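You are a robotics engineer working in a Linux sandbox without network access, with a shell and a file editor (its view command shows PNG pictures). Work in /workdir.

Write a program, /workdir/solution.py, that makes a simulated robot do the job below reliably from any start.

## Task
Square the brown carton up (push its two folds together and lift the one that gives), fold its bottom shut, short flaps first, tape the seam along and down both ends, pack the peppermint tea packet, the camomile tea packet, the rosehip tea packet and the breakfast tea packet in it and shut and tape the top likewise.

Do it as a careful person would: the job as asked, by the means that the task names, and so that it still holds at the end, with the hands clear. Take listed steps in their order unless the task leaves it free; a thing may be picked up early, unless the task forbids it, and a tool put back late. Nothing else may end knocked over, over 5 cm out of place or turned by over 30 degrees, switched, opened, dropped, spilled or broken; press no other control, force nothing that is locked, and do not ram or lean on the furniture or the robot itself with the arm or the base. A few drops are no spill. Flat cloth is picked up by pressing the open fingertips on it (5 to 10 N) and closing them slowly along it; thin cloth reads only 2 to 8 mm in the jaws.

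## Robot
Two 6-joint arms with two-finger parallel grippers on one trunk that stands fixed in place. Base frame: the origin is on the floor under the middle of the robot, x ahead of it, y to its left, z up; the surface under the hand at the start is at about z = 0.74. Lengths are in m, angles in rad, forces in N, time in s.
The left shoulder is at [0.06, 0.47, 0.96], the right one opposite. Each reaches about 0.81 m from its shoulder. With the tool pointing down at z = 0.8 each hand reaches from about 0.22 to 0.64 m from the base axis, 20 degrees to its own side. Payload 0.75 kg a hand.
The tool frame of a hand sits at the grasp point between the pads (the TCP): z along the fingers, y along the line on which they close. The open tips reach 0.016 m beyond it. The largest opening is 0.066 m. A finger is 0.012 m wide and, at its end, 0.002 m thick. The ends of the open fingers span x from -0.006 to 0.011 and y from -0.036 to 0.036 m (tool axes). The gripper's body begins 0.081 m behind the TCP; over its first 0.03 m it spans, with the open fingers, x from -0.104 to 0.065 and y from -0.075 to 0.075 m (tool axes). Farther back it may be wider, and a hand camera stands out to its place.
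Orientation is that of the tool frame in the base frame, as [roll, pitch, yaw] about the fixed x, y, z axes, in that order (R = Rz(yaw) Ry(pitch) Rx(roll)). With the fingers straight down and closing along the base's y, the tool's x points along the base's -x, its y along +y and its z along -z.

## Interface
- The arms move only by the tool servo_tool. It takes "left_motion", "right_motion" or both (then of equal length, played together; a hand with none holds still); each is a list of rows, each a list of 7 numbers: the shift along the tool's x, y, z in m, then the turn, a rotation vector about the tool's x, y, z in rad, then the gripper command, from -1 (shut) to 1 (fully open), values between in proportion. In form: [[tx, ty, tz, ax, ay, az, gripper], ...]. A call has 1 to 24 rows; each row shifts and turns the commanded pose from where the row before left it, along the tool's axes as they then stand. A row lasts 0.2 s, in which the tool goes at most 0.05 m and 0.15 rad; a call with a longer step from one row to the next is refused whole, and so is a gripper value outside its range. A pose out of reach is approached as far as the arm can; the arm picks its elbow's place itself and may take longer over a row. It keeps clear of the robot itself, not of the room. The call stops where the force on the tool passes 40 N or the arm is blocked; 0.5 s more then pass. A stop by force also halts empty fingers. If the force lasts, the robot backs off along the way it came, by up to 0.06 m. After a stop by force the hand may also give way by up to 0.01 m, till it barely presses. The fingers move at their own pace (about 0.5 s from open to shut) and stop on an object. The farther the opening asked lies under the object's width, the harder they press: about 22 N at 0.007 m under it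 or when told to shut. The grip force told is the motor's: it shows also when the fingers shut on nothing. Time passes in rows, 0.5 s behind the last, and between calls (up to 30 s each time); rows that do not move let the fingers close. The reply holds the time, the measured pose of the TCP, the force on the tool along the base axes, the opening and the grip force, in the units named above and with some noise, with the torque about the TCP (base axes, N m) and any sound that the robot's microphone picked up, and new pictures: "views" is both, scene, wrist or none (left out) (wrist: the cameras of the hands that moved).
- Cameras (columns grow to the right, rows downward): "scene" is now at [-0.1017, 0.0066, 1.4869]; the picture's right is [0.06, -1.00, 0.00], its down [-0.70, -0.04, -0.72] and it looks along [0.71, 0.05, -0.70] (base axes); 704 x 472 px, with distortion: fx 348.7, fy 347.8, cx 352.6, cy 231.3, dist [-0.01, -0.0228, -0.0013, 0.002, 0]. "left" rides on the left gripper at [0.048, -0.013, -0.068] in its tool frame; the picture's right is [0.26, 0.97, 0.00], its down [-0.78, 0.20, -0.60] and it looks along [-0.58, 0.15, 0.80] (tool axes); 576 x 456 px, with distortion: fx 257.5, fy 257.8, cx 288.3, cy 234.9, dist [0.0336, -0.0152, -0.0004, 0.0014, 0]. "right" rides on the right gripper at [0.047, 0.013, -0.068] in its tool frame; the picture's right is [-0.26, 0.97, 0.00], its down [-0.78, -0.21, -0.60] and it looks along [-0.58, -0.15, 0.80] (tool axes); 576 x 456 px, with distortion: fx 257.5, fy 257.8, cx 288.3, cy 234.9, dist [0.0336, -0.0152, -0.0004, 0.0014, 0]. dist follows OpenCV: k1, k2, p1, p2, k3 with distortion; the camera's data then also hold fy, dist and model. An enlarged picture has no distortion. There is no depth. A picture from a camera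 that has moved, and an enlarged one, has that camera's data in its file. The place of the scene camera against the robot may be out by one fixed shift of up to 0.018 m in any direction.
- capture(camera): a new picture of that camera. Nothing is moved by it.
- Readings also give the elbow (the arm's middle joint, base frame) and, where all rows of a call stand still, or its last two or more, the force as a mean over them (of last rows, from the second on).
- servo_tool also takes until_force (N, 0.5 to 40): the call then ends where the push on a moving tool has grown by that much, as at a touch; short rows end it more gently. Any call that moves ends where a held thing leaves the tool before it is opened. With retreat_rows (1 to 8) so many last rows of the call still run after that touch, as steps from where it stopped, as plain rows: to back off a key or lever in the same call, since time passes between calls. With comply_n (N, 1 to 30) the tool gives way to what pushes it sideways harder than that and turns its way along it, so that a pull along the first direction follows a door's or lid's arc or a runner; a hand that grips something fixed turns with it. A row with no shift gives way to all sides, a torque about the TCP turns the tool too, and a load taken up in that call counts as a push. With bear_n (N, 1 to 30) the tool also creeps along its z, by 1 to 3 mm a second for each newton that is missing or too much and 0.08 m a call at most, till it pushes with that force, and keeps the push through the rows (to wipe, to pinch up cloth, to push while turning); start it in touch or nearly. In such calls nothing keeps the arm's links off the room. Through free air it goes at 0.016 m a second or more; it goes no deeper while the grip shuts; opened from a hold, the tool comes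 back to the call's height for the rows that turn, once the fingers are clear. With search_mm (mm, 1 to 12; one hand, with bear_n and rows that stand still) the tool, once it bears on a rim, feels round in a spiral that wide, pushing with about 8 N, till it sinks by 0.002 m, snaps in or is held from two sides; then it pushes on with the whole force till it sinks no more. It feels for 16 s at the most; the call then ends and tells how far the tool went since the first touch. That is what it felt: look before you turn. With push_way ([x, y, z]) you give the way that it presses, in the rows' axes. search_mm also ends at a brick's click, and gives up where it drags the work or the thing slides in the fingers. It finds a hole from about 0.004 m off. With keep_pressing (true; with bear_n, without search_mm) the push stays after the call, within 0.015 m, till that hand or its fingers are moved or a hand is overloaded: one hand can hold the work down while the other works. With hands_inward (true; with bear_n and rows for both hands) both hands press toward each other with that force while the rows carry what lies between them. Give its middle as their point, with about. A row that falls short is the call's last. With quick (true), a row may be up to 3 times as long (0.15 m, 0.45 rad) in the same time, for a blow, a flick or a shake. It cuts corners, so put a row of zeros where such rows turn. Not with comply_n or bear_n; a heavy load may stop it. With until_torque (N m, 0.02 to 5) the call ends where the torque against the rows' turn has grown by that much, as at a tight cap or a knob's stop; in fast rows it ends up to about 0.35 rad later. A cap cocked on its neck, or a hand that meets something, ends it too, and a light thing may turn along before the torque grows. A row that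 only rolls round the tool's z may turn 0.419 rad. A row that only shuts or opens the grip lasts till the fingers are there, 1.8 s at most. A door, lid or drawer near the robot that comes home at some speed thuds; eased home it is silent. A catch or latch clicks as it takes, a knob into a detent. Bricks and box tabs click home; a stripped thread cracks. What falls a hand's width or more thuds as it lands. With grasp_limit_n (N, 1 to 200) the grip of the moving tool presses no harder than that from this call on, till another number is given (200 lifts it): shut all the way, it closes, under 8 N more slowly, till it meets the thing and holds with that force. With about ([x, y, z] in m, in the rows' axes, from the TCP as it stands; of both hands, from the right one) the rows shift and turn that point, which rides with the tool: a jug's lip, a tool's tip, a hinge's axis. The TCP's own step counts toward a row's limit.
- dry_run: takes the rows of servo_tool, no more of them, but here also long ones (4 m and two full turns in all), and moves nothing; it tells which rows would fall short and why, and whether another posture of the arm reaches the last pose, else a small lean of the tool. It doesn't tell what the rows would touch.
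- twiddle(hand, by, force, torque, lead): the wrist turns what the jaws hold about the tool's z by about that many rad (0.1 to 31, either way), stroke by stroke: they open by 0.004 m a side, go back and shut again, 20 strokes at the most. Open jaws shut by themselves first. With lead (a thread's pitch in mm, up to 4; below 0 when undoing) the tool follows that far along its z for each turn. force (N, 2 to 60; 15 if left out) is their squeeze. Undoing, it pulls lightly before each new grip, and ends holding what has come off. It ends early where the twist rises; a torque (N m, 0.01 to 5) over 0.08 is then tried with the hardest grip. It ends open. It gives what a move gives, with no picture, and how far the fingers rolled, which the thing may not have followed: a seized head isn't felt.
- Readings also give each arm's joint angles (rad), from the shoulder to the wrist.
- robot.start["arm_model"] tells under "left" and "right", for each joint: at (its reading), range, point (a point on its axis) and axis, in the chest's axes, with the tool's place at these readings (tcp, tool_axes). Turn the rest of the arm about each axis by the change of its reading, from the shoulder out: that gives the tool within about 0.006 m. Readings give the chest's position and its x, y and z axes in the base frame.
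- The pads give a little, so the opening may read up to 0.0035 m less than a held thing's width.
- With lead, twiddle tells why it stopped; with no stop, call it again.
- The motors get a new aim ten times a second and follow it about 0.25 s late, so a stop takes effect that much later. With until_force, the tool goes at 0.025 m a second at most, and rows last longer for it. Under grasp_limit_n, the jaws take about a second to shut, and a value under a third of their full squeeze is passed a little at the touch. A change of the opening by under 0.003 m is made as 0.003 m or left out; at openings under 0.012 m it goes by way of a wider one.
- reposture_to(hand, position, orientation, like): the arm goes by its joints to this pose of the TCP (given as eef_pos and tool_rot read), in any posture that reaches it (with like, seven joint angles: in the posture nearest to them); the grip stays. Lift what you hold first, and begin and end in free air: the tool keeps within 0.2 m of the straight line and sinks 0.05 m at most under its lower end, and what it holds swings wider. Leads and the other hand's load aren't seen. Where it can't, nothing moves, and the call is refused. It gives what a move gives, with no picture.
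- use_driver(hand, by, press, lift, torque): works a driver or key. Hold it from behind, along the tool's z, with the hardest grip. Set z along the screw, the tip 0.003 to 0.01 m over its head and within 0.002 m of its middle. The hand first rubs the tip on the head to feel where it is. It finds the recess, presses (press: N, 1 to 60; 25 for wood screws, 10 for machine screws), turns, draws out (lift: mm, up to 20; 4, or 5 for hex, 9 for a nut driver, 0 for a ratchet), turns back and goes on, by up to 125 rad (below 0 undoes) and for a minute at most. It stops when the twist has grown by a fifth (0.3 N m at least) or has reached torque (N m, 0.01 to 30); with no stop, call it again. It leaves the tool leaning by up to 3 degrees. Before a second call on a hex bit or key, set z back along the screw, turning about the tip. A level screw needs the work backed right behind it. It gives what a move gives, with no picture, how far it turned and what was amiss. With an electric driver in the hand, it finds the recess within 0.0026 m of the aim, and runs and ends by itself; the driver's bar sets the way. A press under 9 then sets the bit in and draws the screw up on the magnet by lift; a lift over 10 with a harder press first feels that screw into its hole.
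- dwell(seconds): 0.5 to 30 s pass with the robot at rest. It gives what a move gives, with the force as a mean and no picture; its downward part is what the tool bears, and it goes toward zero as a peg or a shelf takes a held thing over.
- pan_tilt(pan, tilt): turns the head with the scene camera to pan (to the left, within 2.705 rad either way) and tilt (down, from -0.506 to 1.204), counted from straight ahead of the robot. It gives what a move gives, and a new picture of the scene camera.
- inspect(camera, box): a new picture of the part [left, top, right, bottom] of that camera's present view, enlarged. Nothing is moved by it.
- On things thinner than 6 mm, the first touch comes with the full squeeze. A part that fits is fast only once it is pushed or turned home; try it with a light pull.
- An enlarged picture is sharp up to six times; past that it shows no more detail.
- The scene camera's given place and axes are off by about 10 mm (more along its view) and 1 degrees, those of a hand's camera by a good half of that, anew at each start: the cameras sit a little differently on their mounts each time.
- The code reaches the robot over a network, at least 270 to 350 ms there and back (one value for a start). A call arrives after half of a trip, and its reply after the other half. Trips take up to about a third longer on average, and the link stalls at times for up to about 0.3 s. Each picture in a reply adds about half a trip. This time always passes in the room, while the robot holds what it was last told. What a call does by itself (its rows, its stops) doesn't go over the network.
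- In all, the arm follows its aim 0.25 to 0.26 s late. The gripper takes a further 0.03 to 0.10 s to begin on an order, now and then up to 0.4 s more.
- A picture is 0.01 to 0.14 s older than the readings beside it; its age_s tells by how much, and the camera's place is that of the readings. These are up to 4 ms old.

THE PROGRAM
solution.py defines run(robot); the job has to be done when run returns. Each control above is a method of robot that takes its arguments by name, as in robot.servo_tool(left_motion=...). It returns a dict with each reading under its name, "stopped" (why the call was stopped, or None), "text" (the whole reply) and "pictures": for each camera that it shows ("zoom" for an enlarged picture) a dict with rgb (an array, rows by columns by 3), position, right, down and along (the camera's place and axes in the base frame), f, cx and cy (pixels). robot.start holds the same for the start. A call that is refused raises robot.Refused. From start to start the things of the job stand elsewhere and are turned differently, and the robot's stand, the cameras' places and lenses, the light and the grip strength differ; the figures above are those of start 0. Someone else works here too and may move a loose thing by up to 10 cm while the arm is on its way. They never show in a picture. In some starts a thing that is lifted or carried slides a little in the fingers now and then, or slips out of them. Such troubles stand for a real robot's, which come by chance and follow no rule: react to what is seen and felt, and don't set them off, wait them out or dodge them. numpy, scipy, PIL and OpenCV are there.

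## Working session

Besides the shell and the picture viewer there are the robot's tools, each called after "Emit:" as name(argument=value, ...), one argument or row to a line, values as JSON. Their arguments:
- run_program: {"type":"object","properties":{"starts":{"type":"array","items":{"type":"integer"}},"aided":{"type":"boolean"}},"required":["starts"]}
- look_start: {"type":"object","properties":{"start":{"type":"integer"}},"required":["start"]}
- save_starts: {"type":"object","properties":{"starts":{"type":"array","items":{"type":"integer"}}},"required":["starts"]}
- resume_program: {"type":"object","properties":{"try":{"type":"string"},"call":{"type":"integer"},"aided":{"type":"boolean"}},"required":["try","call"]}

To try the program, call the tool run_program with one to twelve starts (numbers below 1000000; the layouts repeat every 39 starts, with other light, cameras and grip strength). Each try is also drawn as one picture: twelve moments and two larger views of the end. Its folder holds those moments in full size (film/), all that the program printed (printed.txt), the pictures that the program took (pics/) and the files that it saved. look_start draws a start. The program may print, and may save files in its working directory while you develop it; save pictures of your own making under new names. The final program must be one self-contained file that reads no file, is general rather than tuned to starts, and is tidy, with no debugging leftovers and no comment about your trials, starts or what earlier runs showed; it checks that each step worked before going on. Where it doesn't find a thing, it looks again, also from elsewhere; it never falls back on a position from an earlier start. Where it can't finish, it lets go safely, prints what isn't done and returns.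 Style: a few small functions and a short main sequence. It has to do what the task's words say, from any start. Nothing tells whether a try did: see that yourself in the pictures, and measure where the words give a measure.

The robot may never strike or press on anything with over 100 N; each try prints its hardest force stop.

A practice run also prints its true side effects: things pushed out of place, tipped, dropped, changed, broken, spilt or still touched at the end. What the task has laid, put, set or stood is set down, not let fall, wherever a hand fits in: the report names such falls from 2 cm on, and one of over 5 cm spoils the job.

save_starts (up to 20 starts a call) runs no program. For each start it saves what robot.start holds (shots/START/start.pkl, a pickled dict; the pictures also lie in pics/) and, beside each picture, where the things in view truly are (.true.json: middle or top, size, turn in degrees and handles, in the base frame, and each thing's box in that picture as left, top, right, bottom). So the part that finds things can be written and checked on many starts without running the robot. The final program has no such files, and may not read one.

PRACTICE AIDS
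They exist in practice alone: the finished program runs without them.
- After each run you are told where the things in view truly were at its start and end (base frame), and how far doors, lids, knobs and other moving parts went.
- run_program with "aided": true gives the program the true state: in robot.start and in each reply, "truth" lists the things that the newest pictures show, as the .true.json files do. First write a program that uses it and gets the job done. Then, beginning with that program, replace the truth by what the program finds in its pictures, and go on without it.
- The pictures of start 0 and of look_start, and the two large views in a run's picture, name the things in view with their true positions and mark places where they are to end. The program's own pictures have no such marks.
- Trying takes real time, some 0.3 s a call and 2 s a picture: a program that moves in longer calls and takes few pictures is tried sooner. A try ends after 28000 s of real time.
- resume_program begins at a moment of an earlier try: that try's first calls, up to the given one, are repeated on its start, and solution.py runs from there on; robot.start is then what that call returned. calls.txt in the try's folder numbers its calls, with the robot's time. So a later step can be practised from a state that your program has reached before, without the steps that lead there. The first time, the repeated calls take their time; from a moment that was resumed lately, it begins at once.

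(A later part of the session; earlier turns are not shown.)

View /workdir/runs/072_start38/film.png

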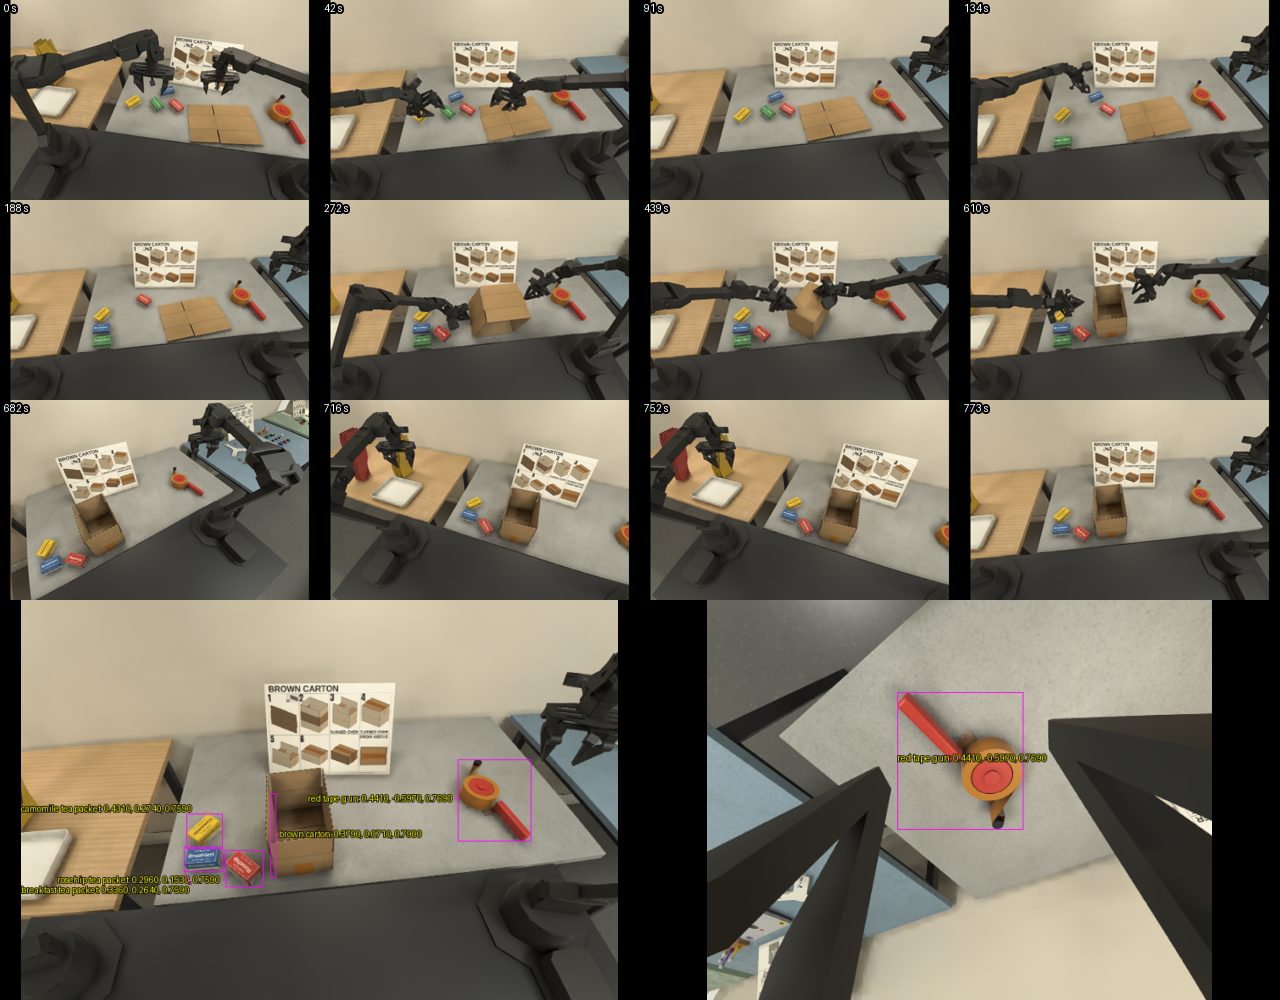

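```bash
cd /workdir && wc -l src/*.py
```

```text
  230 src/a_base.py
  142 src/b_rig.py
  257 src/c_vision.py
  175 src/d_things.py
  646 src/e_steps.py
 1450 total
```

```bash
cd /workdir && cat src/e_steps.py
```

```text
# ---------------------------------------------------------------- making room

FLAT = np.array([LENGTH + WIDTH, 0.124, 0.007])           # half sizes of the flat carton
BOX = np.array([LENGTH, WIDTH, UPRIGHT + 0.08 - TABLE])   # and of the open one, from the table up
HAND = np.array([*product((-0.02, 0.02), np.linspace(-0.075, 0.075, 7), (-0.088, -0.113)),        # rail
                 *product((-0.11, -0.085, -0.06), (-0.024, 0.024), (-0.109, -0.15)),              # camera mount
                 *product((0.063,), (-0.024, 0.024), (-0.085, -0.106)),                           # camera
                 *product((-0.02, 0.02), (-0.052, 0.052), (-0.045,))])                            # finger roots
FINGERS = np.array(list(product((-0.008, 0.008), (-0.032, 0.032), (0,))))
WIDE, PACKET_LOAD = opening(0.062), (0.3, np.zeros(3))


def survey(rig, bench):
    """Choose the places of work, clear of the table's edge and of the tape gun."""
    edge = next(x for x in np.arange(0.2, 0.4, 0.005) if bench.on_table((x, -0.1)) > 0 or x > 0.335)
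    bench.gun_home = bench.gun()
    x, gun = max(0.378, edge + 0.095), np.vstack(gun_shape(bench.gun_home))
    right_fold = max(-0.45, *(gun[:, 1] + np.where(np.abs(gun[:, 0] - x) < 0.08, 0.175, 0.07)))
    bench.flat_place = standing(max(x, 0.39), right_fold + LENGTH + 2 * WIDTH, -90)
    bench.station = standing(x, -0.12, -35)
    bench.packing_place = standing(x, 0.7 * (x - 0.385), 0)
    bench.depth = x + 0.16


def hand_fits(T, packets, others=()):
    return (all(gap(apply(T, FINGERS), P, PACKET) > 0.005 and gap(apply(T, HAND), P, PACKET) > 0.01 for P in packets)
            and all(gap(apply(T, HAND), *other) > 0.012 for other in (*others, (shift(-0.3), (0.49, 1, 0.835))))
            and apply(T, HAND)[:, 2].min() > TABLE + 0.015)


def packet_grips(P, leans=(0,), rolls=(0,), turns=(-1,), reaches=(0.027,)):
    """Hand poses on a packet; by default upright ones near either end, with the camera mount beyond that end."""
    return [P @ turn(Z, end) @ shift(-reach, 0, 0.004 - abs(roll) / 6000) @ turn(X, roll) @ pointing((0, 0, 0), lean(X, degrees), way * Y)
            for roll, degrees, reach, way, end in product(rolls, leans, reaches, turns, (0, 180))]


def raised(arm, T):
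    """A pose high enough to pass over the open carton, drawn in toward the shoulder."""
    return pose((*(0.85 * T[:2, 3] + 0.15 * arm.base[:2, 3]), 0.985), T[:3, :3])


def fetching(arm, bench, P, packets):
    """Ways to pick up a packet such that it can be lowered into the carton."""
    return [[Goal(shift(z=0.09) @ T, WIDE), Goal(T, SHUT), shift(z=0.06) @ T, raised(arm, T)]
            for T in packet_grips(P) if hand_fits(T, packets, [(bench.packing_place, BOX)])]


def outline_of(P):
    return apply(P, list(product(np.linspace(-1, 1, 5), (-1, 0, 1), (-1,))) * PACKET)


def lies_well(rig, bench, P, packets, zones, margin):
    return (all(gap(outline_of(P), *zone) > margin for zone in (*zones, (bench.packing_place, BOX + 0.01)))
            and rig.left.choose(fetching(rig.left, bench, P, packets)))


def free_spots(bench, packets, rightmost, leftmost):
    """Places on the table with room for a packet and the fingers, in an order that fills a row; those at an edge come last."""
    spots = product(np.arange(0.23, 0.6, 0.015), np.arange(rightmost, leftmost, 0.015), range(-180, 180, 45))
    for x, y, yaw in sorted(spots, key=lambda spot: spot[0] - 0.3 * spot[1] + 0.2 * abs(heading(spot[2])[0]) + (bench.on_table(spot) < 0.044)):
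        S = standing(x, y, yaw, TABLE + PACKET[2])
        points = outline_of(S)
        if bench.on_table((x, y)) > 0.022 and points[:, 0].max() < bench.depth and all(gap(points, other, PACKET) > 0.022 for other in packets):
            yield S


def carrying(arm, bench, P, packets, spots):
    """A way to carry a packet to the first of the spots that suits the arm, if there is one."""
    up = shift(z=0.055)
    grips = [T for T in packet_grips(P, (0, 25, 42), (0, 12, -12, 24, -24), (1, -1), (0, 0.025))
             if hand_fits(T, packets, bench.obstacles) and arm.choose([[T @ shift(z=-0.1), T, up @ T]])][:8]
    for S in spots if grips else ():
        ends = [(T, S @ inv(P) @ T) for T in grips if apart(P, S)[1] < 170 and hand_fits(S @ inv(P) @ T, packets, bench.obstacles)]
        chosen = arm.choose([Goal(T @ shift(z=-0.1), WIDE), Goal(T, SHUT), up @ T, up @ E, shift(z=0.012) @ E,
                             Goal(E, WIDE), E @ shift(z=-0.1)] for T, E in ends)
        if chosen:
            return arm, chosen[0]
    return None


def grasp(rig, bench, name, arm, ways):
    """Shut the hand on a thing by one of the ways, if the thing has stayed in place, and return the rest of that way."""
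    grip, *rest = rig.approach({arm: ways})[arm]
    for T in (between(arm.goal, grip.pose, 0.72), grip.pose):
        bench.confirm(name)
        rig.go(arm, T, tolerance=0.01)
    bench.confirm(name)
    rig.go(arm, grip)
    require(rig.holds(arm), f"the {name} is not in the hand")
    return rest


def laying_back(arm, lifted, middle):
    """Ways back to where a packet is being gripped. The first lays it flat even if it has come to hang from the fingers."""
    place = arm.goal[:3, 3]
    lever = (middle - place) * (1, 1, 0)
    arc = [pose(place + out * lever + up * Z, lifted[:3, :3]) for out, up in ((2.5, 0.1), (2.5, 0.05), (1.3, 0.042), (0.4, 0.02))]
    return [[raised(arm, lifted), *way] for way in (arc, [lifted])]


def pick_up(rig, bench, name, arm, ways, load=PACKET_LOAD, widths=(0.034, 0.054)):
    lifted, *rest = grasp(rig, bench, name, arm, ways)
    arm.load = load
    arm.ways_back = laying_back(arm, lifted.pose, bench.seen[name].middle) if name in PACKETS else [[lifted, lifted]]
    rig.go(arm, lifted)
    require(widths[0] < rig.width(arm) < widths[1], f"the {name} does not sit in the hand")
    return rest


def make_room(rig, bench, zones=()):
    """Move aside the packets that lie in one of the zones or cannot be packed from where they lie.

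    One that the left hand cannot get at is first brought nearer by the right hand."""
    packets = {name: bench.packet(name) for name in PACKETS if name not in bench.packed}
    for name in 3 * sorted(packets, key=lambda name: -packets[name][1, 3]):
        P, others = packets[name], [packets[other] for other in packets if other != name]
        aside = (S for S in free_spots(bench, others, 0.1, 0.5) if lies_well(rig, bench, S, others, zones, 0.012))
        nearer = (S for S in free_spots(bench, others, P[1, 3] + 0.06, 0.11) if S[0, 3] > 0.33 and not bench.obstacles)
        plan = not lies_well(rig, bench, P, others, zones, 0.003) and (
            carrying(rig.left, bench, P, others, aside) or carrying(rig.right, bench, P, others, nearer))
        if plan:
            arm, way = plan
            rig.go(arm, *pick_up(rig, bench, name, arm, [way]))
            arm.load = EMPTY
            rig.rest(arm)
            bench.expect(name, way[-2].pose)
            packets[name] = bench.packet(name)


# ---------------------------------------------------------------- squaring the carton up

def apart(A, B):
    """The distance and the angle between two poses on the table."""
    return np.linalg.norm((A - B)[:2, 3]), abs(yaw_of(inv(A) @ B))


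def dragging(arm, way, along, force):
    """Ways for a hand to press on the flat carton and take it through some poses."""
    out = unit((apply(way[0], along * X) + apply(way[-1], along * X) - 2 * arm.base[:3, 3]) * (1, 1, 0))
    for degrees in (0, 22, 42):
        T = inv(way[0]) @ pointing(apply(way[0], (along, 0, 0.011)), lean(out, degrees), np.cross(Z, out))
        yield [Goal(shift(z=0.03) @ way[0] @ T @ shift(z=-0.06), SHUT), shift(z=0.008) @ way[0] @ T,
               *(Goal(F @ T, push=-force * Z) for F in way), shift(z=0.008) @ way[-1] @ T, shift(z=0.03) @ way[-1] @ T @ shift(z=-0.06)]


def lay_ready(rig, bench):
    """Slide the flat carton to where both hands get at its folds."""
    goal, middle = bench.flat_place, shift(WIDTH)
    zones = [(goal @ shift(-0.1), (0.065, FLAT[1], 0.1)), (goal @ shift(-0.1), (0.16, 0.04, 0.1)), (bench.station, BOX + 0.025)]
    for _ in range(5):
        flat, _ = bench.lying_carton(88, OPENINGS[:1])
        distance, skew = apart(flat @ middle, goal @ middle)
        turning = [between(flat @ middle, goal @ middle, part) @ inv(middle) for part in np.linspace(0, min(1, 50 / (skew + 1)), 4)]
        make_room(rig, bench, zones + [(F @ middle, FLAT + 0.012) for F in turning[1:]])
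        if distance < 0.018 and skew < 7:
            return flat
        plans = {rig.left: list(dragging(rig.left, turning, -0.07, 6)), rig.right: list(dragging(rig.right, turning, 0.19, 6))}
        if skew < 4 or not all(arm.choose(ways) for arm, ways in plans.items()):
            plans = {rig.right: dragging(rig.right, [flat, pose((goal @ middle - flat @ middle)[:3, 3]) @ flat], 0.08, 6)}
        paths = rig.approach(plans)
        bench.confirm("carton")
        rig.move(paths, tolerance=0.03)
        rig.rest(*paths)
    raise Trouble("the flat carton does not slide into place")


GAUGE = 0.0095   # the opening at which, with one fingertip on the table, the other meets the middle of the right fold


def at_fold(flat, side, way, angle=2.0, out=-0.0015, up=0.0):
    """A fingertip against the left (side 1) or right (side -1) fold of the lying carton, which is opened by an angle."""
    fold = shift(-LENGTH, 0, 0.001) if side > 0 else shift(LENGTH, 0, 0.002) @ turn(Y, -angle) @ shift(2 * WIDTH)
    return flat @ pointing(fold[:3, 3] + (-side * out, 0, up), lean(side * X, 40), way * Z) @ shift(y=-way * (side < 0) * GAUGE / 2)


def square_up(rig, bench):
    """Push the two folds together and lift the one that gives, so far over that the carton springs back square."""
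    left, right = rig.arms
    flat, angle = bench.lying_carton()
    if angle < 20 and apart(flat, bench.flat_place)[0] > 0.03:
        flat = lay_ready(rig, bench)
    flat = flat @ shift(0.008)
    arc = [(angle, 8), *((a, force) for a, force in ((12, 8), (13, 20), (32, 14), (45, 10), (60, 10), (72, 9), (84, 8)) if a > angle)]
    over = (110, 6), (124, 4), (137, 3)
    paths = rig.approach({arm: [[Goal(at_fold(flat, arm.side, way, angle, 0.03, 0.09), grip), *(at_fold(flat, arm.side, way, a) for a, _ in (*arc, *over))]
                                for way in (1, -1)] for arm, grip in ((left, SHUT), (right, opening(GAUGE)))})
    bench.confirm("carton")

    def at(arm, *place):
        return at_fold(flat, arm.side, np.sign(paths[arm][0].pose[2, 1]), *place)

    def lifting(angle, force):
        return Goal(at(right, angle), push=(flat @ turn(Y, -angle))[:3, :3] @ (-force, 0, min(angle / 40, 1.2)))

    def bracing(angle, force):
        return Goal(at(left), push=-lifting(angle, force).push * (1, 1, 0) - 3 * Z)

    rig.move({left: [at(left, 0, 0.018, 0.01), at(left, 0, 0.018, 0.001), bracing(angle, 5)],
              right: [at(right, angle, 0, 0.01), *2 * [Goal(at(right, angle), push=-3 * Z * (angle < 5))]]})
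    for stage in arc:
        rig.move({left: [bracing(*stage)], right: [lifting(*stage)]}, tolerance=0.03)
        slack = (rig.miss(right) - rig.miss(left)) @ unit((right.goal - left.goal)[:3, 3])
        require(slack > -0.014, "the finger has slipped off the fold")
        if slack > 0.009:
            rig.move({left: [bracing(angle, 8)], right: [lifting(angle, 8)]})
            raise Trouble("the fold does not give")
    rig.move({left: [at(left, 0, 0.015, 0.008), at(left, 0, 0.06, 0.1)], right: [lifting(90, 8), lifting(100, 8)]}, speed=0.08, tolerance=0.03)
    rig.rest(left)
    rig.go(right, *(lifting(*stage) for stage in over), tolerance=0.03)
    rig.go(right, *(lifting(a, 3) for a in (120, 100, 86)), at(right, 86, 0.02, 0.1))
    rig.rest(right)
    bench.expect("carton", shift(z=WIDTH) @ flat)
    require(bench.lying_carton()[1] > 70, "the carton has not stayed square")


def stand_up(rig, bench):
    """Take the squared carton by its upper wall, and stand it on its top flaps."""
    arm = rig.right
    flat, angle = bench.lying_carton()
    B, v = lying(flat, angle), flat[:3, 1]
    wall = apply(B, WIDTH * heading(angle) - 0.005 * Z)

    def ways():
        for way in (-1, 1):
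            T, before = pointing(wall, v, way * Z), pointing(wall - 0.1 * v, lean(v, 68), way * Z)
            E = shift(z=ON_FLAPS - TABLE) @ bench.station @ turn(Z, 180) @ inv(B) @ T
            yield [Goal(shift(z=0.1) @ before, opening(0.045)), before, Goal(T, SHUT), shift(z=0.088) @ T,
                   pointing(E[:3, 3] + (0.09, 0, 0.08), -Z, way * v), shift(z=0.06) @ E, shift(z=0.012) @ E,
                   Goal(E, opening(0.026)), shift(z=0.15) @ E]

    path = rig.approach({arm: ways()})
    rig.move(path, slice(1))
    bench.confirm("carton")
    rig.move(path, slice(1, 2))
    arm.load, arm.ways_back = (0.9, 0.04 * Z), []
    rig.move(path, slice(2, -3))
    require(rig.width(arm) > 0.001, "the carton is not in the hand")
    rig.move(path, slice(-3, None))
    arm.load = EMPTY
    rig.rest(arm)
    bench.expect("carton", shift(z=0.12) @ bench.station)
    bench.obstacles = [(bench.station, BOX)]


# ---------------------------------------------------------------- carrying the carton between both hands

CLASP_LEVELS = {ON_FLAPS: 0.832, UPRIGHT: 0.82}


def on_wall(side, way, C, roll, slope, skew, out, force=0.0, up=0.0):
    """Fingertips against a long wall, the left ones shut so that both right ones bear. C lies on the axis through the hands."""
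    T = shift(0, side * (WIDTH + 0.002 + out), up) @ turn(Z, skew) @ turn(X, side * slope) @ turn(Y, roll)
    return Goal(C @ T @ pointing((0, 0, 0), -side * Y, way * X), SHUT if side > 0 else opening(0.06), -side * force * C[:3, 1])


def clasping(side, start, end, roll):
    high, above = (pose((*C[:2, 3], 0.945), C[:3, :3]) for C in (start, end))
    for (slope, skew), way in product([(35, 28)] if side > 0 else [(35, 0), (26, 0), (48, 0)], (1, -1)):
        taking = [(start, 0, 10, skew, 0.03, 0, 0.15), *((start, 0, slope, skew, *press) for press in ((0.02, 0), (0.003, 0), (0.003, 6)))]
        shifting = [(between(start, end, part), 0, slope, skew, 0.003, 6, 0.012) for part in (0, 0.5, 1)]
        turning = [(high, 0, 25, skew, 0.002, 6), *((above, part, 0, 0, 0, 6) for part in np.linspace(0, roll, 5)), (above, roll, 25, skew, 0.002, 6)]
        leaving = [(end, roll, slope, skew, *press) for press in ((0.003, 6), (0.003, 0), (0.025, 0), (0.05, 0, 0.14))]
        goals = [on_wall(side, way, *stage) for stage in taking + (turning if roll else shifting) + leaving]
        if hand_fits(goals[1].pose, ()) and hand_fits(goals[-2].pose, ()):
            yield goals


def carry(rig, bench, B, goal, rolls=(0,)):
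    start, end = (pose((*T[:2, 3], CLASP_LEVELS[round(T[2, 3], 3)]), T[:3, :3]) for T in (B, goal))
    for along, roll in product((0, 0.025, -0.025, 0.05, -0.05), rolls):
        plans = {arm: list(clasping(arm.side, start @ shift(along), end @ shift(-along if roll else along, 0, 0.002), roll)) for arm in rig.arms}
< truncated lines 272-340 >
...n ((0, -20) if side else (-25, -35)) for way in (1, -1)]
    path = rig.approach({arm: [folding(*option, SHORT_FORCE, 0, 78) + releasing(*option) for option in options]})
    bench.confirm("carton")
    rig.move(path, slice(-4))
    rig.move(path, slice(-4, None))
    rig.rest(arm)


def hold_short_flaps(rig, bench, B):
    """Press both short flaps level, and wedge the open right hand between their edges."""
    left, right = rig.arms
    far, near = hinge(B, 0, 0.035), hinge(B, 180)
    stages = (20, 0, 0.08), (20, 0, 0.03), (35, 0, 0.002), (55, 0.4, 0), (75, 0.9, 0), (90, 1, 0), (98, 1, 0)

    def with_one_finger(way):
        goals = [on_face(far, B @ pointing(Z, -Z, way * X), 0.068, angle, 2.9 * share, up) for angle, share, up in stages]
        return [Goal(goal.pose @ shift(y=-0.034 * way), OPEN, goal.push) for goal in goals]

    def with_both(way):
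        return [on_face(near, B @ pointing(Z, lean(X, 55), way * Z), 0.045, min(angle, 94), 4.4 * share, up)._replace(grip=SHUT)
                for angle, share, up in stages]

    paths = rig.approach({right: map(with_one_finger, (-1, 1)), left: map(with_both, (1, -1))})
    bench.confirm("carton")
    rig.move(paths, tolerance=0.012)
    wedge = pose(apply(B, (-0.005, -0.035, -0.01)), right.goal[:3, :3])
    rig.go(right, Goal(wedge, push=-3 * B[:3, 0] - 3 * Z), Goal(wedge, push=-4 * Z), speed=0.03)
    rig.go(left, shift(z=0.015) @ left.goal, shift(z=0.06) @ left.goal @ shift(z=-0.13))


def shut(rig, bench, height):
    """Fold the long flaps onto the short ones, which must stay level meanwhile, and leave the left hand holding them."""
    left, right = rig.arms
    B, flaps = bench.carton(height)
    first, second = hinge(B, 90, -0.085), hinge(B, 270, -0.05)

    def first_flap(skew, way):
        axes = on_edge(first, skew, way, 89).pose
        return (folding(first, skew, way, LONG_FORCE, flaps[1], 78) + releasing(first, skew, way)[:-1]
                + [on_face(first, axes, 0.05, *stage) for stage in ((20, 0, 0.03), (40, 0, 0.003), (55, 2.5), (75, 5), (90, 10), (90, 0, 0.026))]
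                + [on_edge(first, skew, way, 89, up=0.024), on_edge(first, skew, way, 89, 11)])

    options = list(product((30, 42), (-1, 1)))
    if flaps[1] == 90:
        return rig.move(rig.approach({left: [[on_edge(first, *option, 89, up=0.07), *first_flap(*option)[-2:]] for option in options]}))
    if flaps[1] < 30:
        hold_short_flaps(rig, bench, B)
    path = rig.approach({left: [first_flap(*option) for option in options]})
    rig.move(path, slice(-11), tolerance=0.012)
    rig.move(path, slice(-11, -3), tolerance=0.012)
    if flaps[1] < 30:
        rig.go(right, shift(z=0.12) @ right.goal, pose(0.15 * Z - 0.07 * B[:3, 1]) @ right.goal)
    rig.move(rig.approach({right: [folding(second, skew, way, LONG_FORCE, flaps[3], 89) + [on_edge(second, skew, way, 89, 11)]
                                   for skew in (0, 8) for way in (-1, 1)]}), tolerance=0.014)
    rig.move(path, slice(-3, None), tolerance=0.012)
    rig.go(right, shift(z=0.015) @ right.goal, shift(z=0.04) @ right.goal @ shift(z=-0.1))
    rig.rest(right)


# ---------------------------------------------------------------- taping

GUN_WEIGHT, GUN_MIDDLE = 4.4, np.array([0.0265, 0, 0])

# The roller's way up one end, along the seam and round to the other end, where tilting the gun at last brings the blade on.
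# Each row: place along and above, tilt, twist in the grip, push ahead and down.
FIRST_END = ((-0.14, 0, -8), (-0.137, -0.06, -8), (-0.1245, -0.06, -6), (-0.1245, -0.06, -4, 5, 4.5, 0),
             (-0.1245, -0.045, -4, 5, 4.5, -1), (-0.1245, -0.009, -4, 5, 4.5, -1), (-0.13, -0.005, -3, 2), (-0.13, 0.028, 0, 1))
ONTO_SEAM = (-0.094, 0.028, 5), (-0.094, 0.012, 5, 0, 0, 6), (-0.03, 0.012, 10, 0, 1.5, 7)
ALONG_SEAM = (0.101, 0.012, 25, 0, 1.5, 7), (0.101, 0.024, 30), (0.145, 0.026, 60), (0.145, -0.025, 60)
CUT = (0.1245, -0.055, 33, -4, -2, 0), (0.15, -0.03, 35), (0.15, 0.04, 20), (0, 0.07, 0)


def on_last_end(above, force):
    return 0.1245, above, 60, -1.3 * force, -force, force / 2


def rolling(B, along, above, tilt, twist=0, ahead=0, down=0):
    swerve = 0.007 * (along > LENGTH)   # leaning on the last end, the gun gives way sideways by so much
    seam = B @ shift(0, swerve, 0.006) @ turn(Z, 180)
    T = seam @ pose((along, 0, above), np.c_[-Z, -X, Y]) @ turn(Z, tilt) @ turned_about(apply(inv(ROLLER), PINCH), Z, -twist)
    return Goal(T, push=ahead * seam[:3, 0] - down * Z)


def roll(rig, B, *rows):
    """Lead the roller on, and tell whether tape was heard to rip off the roll."""
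    rips = rig.rips
    rig.go(rig.right, *(rolling(B, *row) for row in rows), speed=0.03, tolerance=0.025)
    return rig.rips > rips


def on_handle(degrees, along=-0.034, depth=0.022, way=-1):
    return pointing((along, HANDLE[1, 3], -depth), lean(X, degrees), way * Y)


def hovers(T):
    """Poses above a grip on the gun, the later ones with the nose higher."""
    return [shift(z=0.09) @ T @ turn(Y, degrees) for degrees in (10, 20, 30, 0)]


def handy_place(arm, G):
    """The nearest place where the hand can take the gun from behind."""
    for ahead, yaw in product((0, 0.03, 0.05, 0.07, 0.09, 0.11, -0.03), (0, 11, -11, 18, -18)):
        place, errors = shift(ahead) @ G @ turn(Z, yaw), (0, -3, 3, -6, 6) if ahead or yaw else (0, -3, 3)
        grips = [shift(-0.008 * (ahead > 0)) @ place @ turn(Z, error) @ on_handle(38) for error in errors]
        if all(hand_fits(T, ()) and arm.choose([above, T] for above in hovers(T)) for T in grips):
            return place
    raise Trouble("the tape gun is out of reach")


def slide_gun(rig, bench, start, end):
    arm, up = rig.right, shift(z=0.08)
    ways = [[Goal(up @ start @ T, opening(0.043)), Goal(start @ T, SHUT), Goal(end @ T, push=1.5 * Z), Goal(end @ T, opening(0.043)), up @ end @ T]
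            for T in (on_handle(degrees, -0.04, 0.016, 1) for degrees in (10, 30))]
    rig.go(arm, *grasp(rig, bench, "tape gun", arm, ways), tolerance=0.02)
    rig.rest(arm)
    bench.expect("tape gun", end)


def take_gun(rig, bench):
    arm, G = rig.right, bench.gun()
    for _ in range(3):
        if not np.allclose(handy_place(arm, G), G):
            slide_gun(rig, bench, G, handy_place(arm, G))
            G = bench.gun()
    bench.gun_place, T = G, G @ on_handle(38)
    held = inv(on_handle(49, -0.038, 0.019))
    pick_up(rig, bench, "tape gun", arm, [[Goal(above, opening(0.043)), Goal(T, SHUT), above] for above in hovers(T)],
            (GUN_WEIGHT, apply(held, GUN_MIDDLE)), (0.018, 0.026))
    arm.frame, arm.load = TIPS @ held @ ROLLER, (GUN_WEIGHT, apply(inv(ROLLER), GUN_MIDDLE))


def put_gun_back(rig, bench):
    """Slide the gun to where it lay at first, if it has left that place."""
    for _ in range(3):
        G = bench.gun()
        if np.all(np.less(apart(G, bench.gun_home), (0.025, 20))):
            return
        slide_gun(rig, bench, G, bench.gun_home)
    raise Trouble("the tape gun does not come back to its place")


def return_gun(rig, bench):
    arm, level = rig.right, bench.gun_place @ ROLLER @ inv(rig.right.frame) @ TIPS
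    arm.frame, arm.load = TIPS, (GUN_WEIGHT, apply(inv(level) @ bench.gun_place, GUN_MIDDLE))
    T = shift(z=-0.002) @ level @ turn(Y, -9)
    rig.move(rig.approach({arm: [[above, shift(z=0.006) @ T] for above in hovers(T)]}), tolerance=0.025)
    arm.load = EMPTY
    rig.go(arm, Goal(T, opening(0.043)), tolerance=0.025)
    rig.go(arm, arm.choose([T, above] for above in hovers(T))[0][-1])
    rig.rest(arm)


def begin_strip(rig, bench, height, holding):
    """While the left hand holds the flaps, tape the far end and enough of the seam to keep them shut."""
    arm = rig.right
    rig.go(rig.left, holding)
    B, _ = bench.carton(height)
    take_gun(rig, bench)
    way = [rolling(B, *row) for row in (*FIRST_END, *ONTO_SEAM, *ALONG_SEAM, on_last_end(-0.06, 6), *CUT)]
    rig.approach({arm: [[shift(-0.03, -0.15, 0.02) @ way[0].pose, *way]]})
    roller = rig.where(arm)
    arm.frame = arm.frame @ inv(roller) @ bench.held_gun(roller @ inv(ROLLER)) @ ROLLER
    bench.confirm("carton")
    require(roll(rig, B, *FIRST_END) and roll(rig, B, *ONTO_SEAM), "the tape does not run off the roll")
    return B


def tape(rig, bench, height):
    """Roll a strip on. Once it holds the flaps, the left hand makes way and steadies the carton."""
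    left, right = rig.arms
    B = persist(rig, [right], begin_strip, rig, bench, height, Goal(left.goal, push=left.push))
    pins = [hinge(B, 90, -0.035) @ turn(Z, skew) @ laid_over(76, np.sign(left.goal[2, 1])) for skew in (30, 45)]
    pinning = left.onward([shift(z=0.02) @ left.goal, shift(z=0.02) @ T, Goal(T, push=-12 * Z),
                           shift(-0.01, 0.01, 0.02) @ T, shift(-0.04, 0.07, 0.1) @ T] for T in pins)
    rig.go(left, *pinning[:3])
    roll(rig, B, *ALONG_SEAM)
    force = 1 + next((force for force in (2, 3, 4) if roll(rig, B, on_last_end(-0.025, force))), 4.5)
    roll(rig, B, on_last_end(-0.03, force), on_last_end(-0.06, force), *CUT)
    rig.go(right, shift(-0.03, -0.15, 0.02) @ right.goal)
    rig.go(left, *pinning[3:])
    rig.rest(left)
    return_gun(rig, bench)


def is_taped(rig, bench, height):
    """Look at the seam and the near end with the head, and at the far end with the right hand."""
    B, _ = bench.carton(height)
    near, far = ([(end * LENGTH, 0, -down) for down in (0.012, 0.028, 0.044)] for end in (-1, 1))
    seam, view = [(along, 0, 0.006) for along in np.linspace(-0.102, 0.102, 12)], bench.zoom(B[:3, 3], 0.23)
    if not (shows_tape(view, B, seam, 0.085) and shows_tape(view, B, near, 0.22)):
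        return False
    rig.approach({rig.right: [[Goal(B @ pointing(far[1], (-0.6, across, -0.55), -X) @ shift(z=-0.13), OPEN)] for across in (0.6, 0.9)]})
    view = bench.hand(rig.right)
    rig.rest(rig.right)
    return shows_tape(view, B, far, 0.13)


# ---------------------------------------------------------------- packing

# Along the carton, for each packet: where it is lowered, how far it pushes the earlier ones, and where it is let go.
SLOTS = (0.026, 0.026, 0.026), (-0.033, 0.038, -0.036), (0.022, -0.039, -0.036), (0.022, 0.022, 0.022)


def in_carton(B, along, height):
    return B @ shift(along, -0.035, height - UPRIGHT) @ turn(Y, -250 * along) @ pointing((0, 0, 0), lean(-Y, 22), X)


def over_carton(B):
    return B @ pointing((0, 0.015, 0.135), lean(-Y, 12), X)


def put_in(rig, bench, name, B, taken):
    """Lower a packet into the carton, as far from the taken places as its slot allows, and push the earlier ones aside with it."""
    arm, (enter, push, leave) = rig.left, SLOTS[len(bench.packed)]
    enter = max(enter + 0.003 * np.array(sorted(range(-4, 5), key=abs)), key=lambda x: np.abs(x - np.array(taken)).min(initial=0.034))
    make_room(rig, bench)
    others = [bench.last_packet(other) for other in PACKETS if other not in (name, *bench.packed)]
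    rig.go(arm, *pick_up(rig, bench, name, arm, fetching(arm, bench, bench.last_packet(name), others)))
    path = rig.approach({arm: [[in_carton(B, enter, height) for height in (0.99, 0.85, 0.803)]]})
    require(rig.holds(arm), f"the {name} has slipped out")
    bench.confirm("carton")
    rig.move(path, slice(1), tolerance=0.012)
    rig.move(path, slice(1, None), tolerance=0.014)
    level = rig.where(arm)[2, 3] + 0.002
    rig.go(arm, *(in_carton(B, along, level) for along in (enter, push, leave)), Goal(in_carton(B, leave, level - 0.012), opening(0.057)))
    arm.load = EMPTY
    rig.go(arm, in_carton(B, leave, 0.85), in_carton(B, leave, 0.93), over_carton(B))


def pack(rig, bench, name):
    """Put a packet into the carton, unless it shows there already."""
    arm, B = rig.left, bring_to(rig, bench, bench.packing_place, UPRIGHT)
    rig.approach({arm: [[Goal(over_carton(B), WIDE)]]})
    view = bench.hand(arm)
    if len(packed_along(view, B, name)) < 6:
        rig.rest(arm)
        put_in(rig, bench, name, B, packed_along(view, B, *PACKETS))
        require(len(packed_along(bench.hand(arm), B, name)) >= 6, f"the {name} does not show in the carton")
    rig.rest(arm)
    bench.packed.append(name)


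# ---------------------------------------------------------------- the job

def set_down(rig, arm):
    """Lower what a hand holds, over the place that it came from, till it stands."""
    if arm.ways_back:
        with suppress(Trouble):
            rig.go(arm, *arm.onward([shift(z=up) @ arm.goal] for up in (0.18, 0.1, 0.05, 0)), tolerance=1)
            rig.move(rig.approach({arm: arm.ways_back}), tolerance=1)
    while rig.miss(arm)[2] < 0.008 and arm.goal[2, 3] > TABLE + 0.01:
        rig.go(arm, shift(z=-0.01) @ arm.goal, tolerance=1)


def let_go(rig, arms):
    """Set down what the hands carry, and draw them back."""
    for arm in arms[::-1]:
        arm.frame = TIPS
        with suppress(Trouble):
            if arm.load[0] and rig.holds(arm):
                set_down(rig, arm)
        arm.load, arm.ways_back = EMPTY, []
        with suppress(Trouble):
            if not np.allclose(arm.joints, REST, atol=0.1):
                rig.go(arm, Goal(arm.goal, opening(rig.width(arm) + 0.018) if rig.holds(arm) else None), tolerance=1)
                rig.go(arm, *arm.onward([shift(z=up) @ arm.goal @ shift(z=up - 0.13)] for up in (0.02, 0.07, 0.13)), tolerance=1)
    rig.reset(*arms)


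def persist(rig, arms, step, *arguments):
    """Try a step up to four times."""
    for tries_left in (3, 2, 1, 0):
        try:
            return step(*arguments)
        except Trouble as trouble:
            print(f"{step.__name__.replace('_', ' ')}: {trouble}")
            let_go(rig, arms)
            if not tries_left:
                raise


def seal(rig, bench, height):
    bring_to(rig, bench, bench.station, height)
    if not is_taped(rig, bench, height):
        shut(rig, bench, height)
        tape(rig, bench, height)
        require(is_taped(rig, bench, height), "the tape does not cover the seam and both ends")


STEPS = [("square the carton up", [(calibrate,), (survey,), (lay_ready,), (square_up,), (stand_up,)]),
         ("shut and tape the bottom", [(bend_short_flap, ON_FLAPS, 0), (bend_short_flap, ON_FLAPS, 180), (seal, ON_FLAPS)]),
         ("pack the tea", [(make_room,), (turn_over,), *((pack, name) for name in PACKETS)]),
         ("shut and tape the top", [(bend_short_flap, UPRIGHT, 0), (bend_short_flap, UPRIGHT, 180), (seal, UPRIGHT)]),
         ("put the tape gun back", [(put_gun_back,)])]


def run(robot):
    rig = Rig(robot)
    bench = Bench(rig)
    for k, (_, steps) in enumerate(STEPS):
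        try:
            for step, *arguments in steps:
                persist(rig, rig.arms, step, rig, bench, *arguments)
        except Trouble as trouble:
            print(f"Not done: {'; '.join(what for what, _ in STEPS[k:])} ({trouble}).")
            return
    print("The carton is packed and taped.")
```

```bash
cd /workdir && sed -n 266,345p src/e_steps.py
```

```text
def carry(rig, bench, B, goal, rolls=(0,)):
    start, end = (pose((*T[:2, 3], CLASP_LEVELS[round(T[2, 3], 3)]), T[:3, :3]) for T in (B, goal))
    for along, roll in product((0, 0.025, -0.025, 0.05, -0.05), rolls):
        plans = {arm: list(clasping(arm.side, start @ shift(along), end @ shift(-along if roll else along, 0, 0.002), roll)) for arm in rig.arms}
        if all(arm.choose(ways) for arm, ways in plans.items()):
            break
    paths = rig.approach(plans)
    bench.confirm("carton")
    rig.move(paths, slice(3))
    rig.move(paths, slice(3, -4), speed=0.08)
    rig.move(paths, slice(-4, None))
    rig.rest()
    bench.expect("carton", shift(z=-0.02) @ goal)


def bring_to(rig, bench, place, height):
    """Take the carton to a place, unless it stands there."""
    for _ in range(3):
        B, _ = bench.carton(height)
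        if np.all(np.less(apart(B, place), (0.016, 6.5))):
            return B
        carry(rig, bench, B, shift(z=height - TABLE) @ place)
    raise Trouble("the carton does not come to its place")


def turn_over(rig, bench):
    """Turn the carton onto its taped bottom."""
    carry(rig, bench, bench.carton(ON_FLAPS)[0], shift(z=UPRIGHT - TABLE) @ bench.packing_place, (180, -180))
    bench.obstacles = [(bench.packing_place, BOX)]


# ---------------------------------------------------------------- folding the flaps

SHORT_FORCE, LONG_FORCE = 2.6, 3.95   # N at the free edge that bend a flap


def hinge(B, side, along=0.0):
    """The frame on a flap's hinge, its x inward. The side is the direction of that wall from the middle, in degrees."""
    return B @ turn(Z, side + 180) @ (shift(-WIDTH, along, 0.004) if side % 180 else shift(-LENGTH, along))


def laid_over(degrees, way):
    """Shut fingers, leaning toward x, that lie on the origin with their flat side: a fingertip pressed hard digs into card."""
    return pointing((0, 0, 0), lean(X, degrees), way * Z) @ shift(0, way * 0.0095, 0.016)


def on_edge(H, skew, way, angle, force=0.0, up=0.0):
    """Shut fingers laid over a flap's free edge, bearing mostly downward so that the carton neither slides nor tips."""
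    sine, cosine = np.sin(np.radians(angle)), np.cos(np.radians(angle))
    down = force / max(sine, 1 / 3)
    inward = max(0, force * min(1, angle / 10) - down * sine) / max(cosine, 0.5)
    T = H @ shift(FLAP * sine, 0, FLAP * cosine + up) @ turn(Z, skew) @ laid_over(70 - angle / 10, way)
    return Goal(T, SHUT, inward * H[:3, 0] - down * Z)


def on_face(H, axes, radius, angle, force=0.0, up=0.0):
    """Fingertips on the outer face of a flap."""
    return Goal(pose(apply(H @ turn(Y, angle), (-0.003, 0, radius)) + up * Z, axes[:3, :3]), push=-force * Z)


def folding(H, skew, way, force, start, end):
    return ([on_edge(H, skew, way, start, up=up) for up in (0.07, 0.01)]
            + [on_edge(H, skew, way, angle, force) for angle in (start, *(a for a in (10, 20, 35, 55, 72) if start < a < end), end)])


def releasing(H, skew, way):
    return [on_edge(H, skew, way, angle, up=up) for angle, up in ((60, 0), (42, 0.003), (28, 0.03), (28, 0.08))]


def bend_short_flap(rig, bench, height, side):
    """Bend a short flap in, so that it springs back only halfway."""
    arm, B = rig.left if side else rig.right, bring_to(rig, bench, bench.station, height)
    options = [(hinge(B, side, skew / 1000), skew, way) for skew in ((0, -20) if side else (-25, -35)) for way in (1, -1)]
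    path = rig.approach({arm: [folding(*option, SHORT_FORCE, 0, 78) + releasing(*option) for option in options]})
    bench.confirm("carton")
    rig.move(path, slice(-4))
    rig.move(path, slice(-4, None))
    rig.rest(arm)
```

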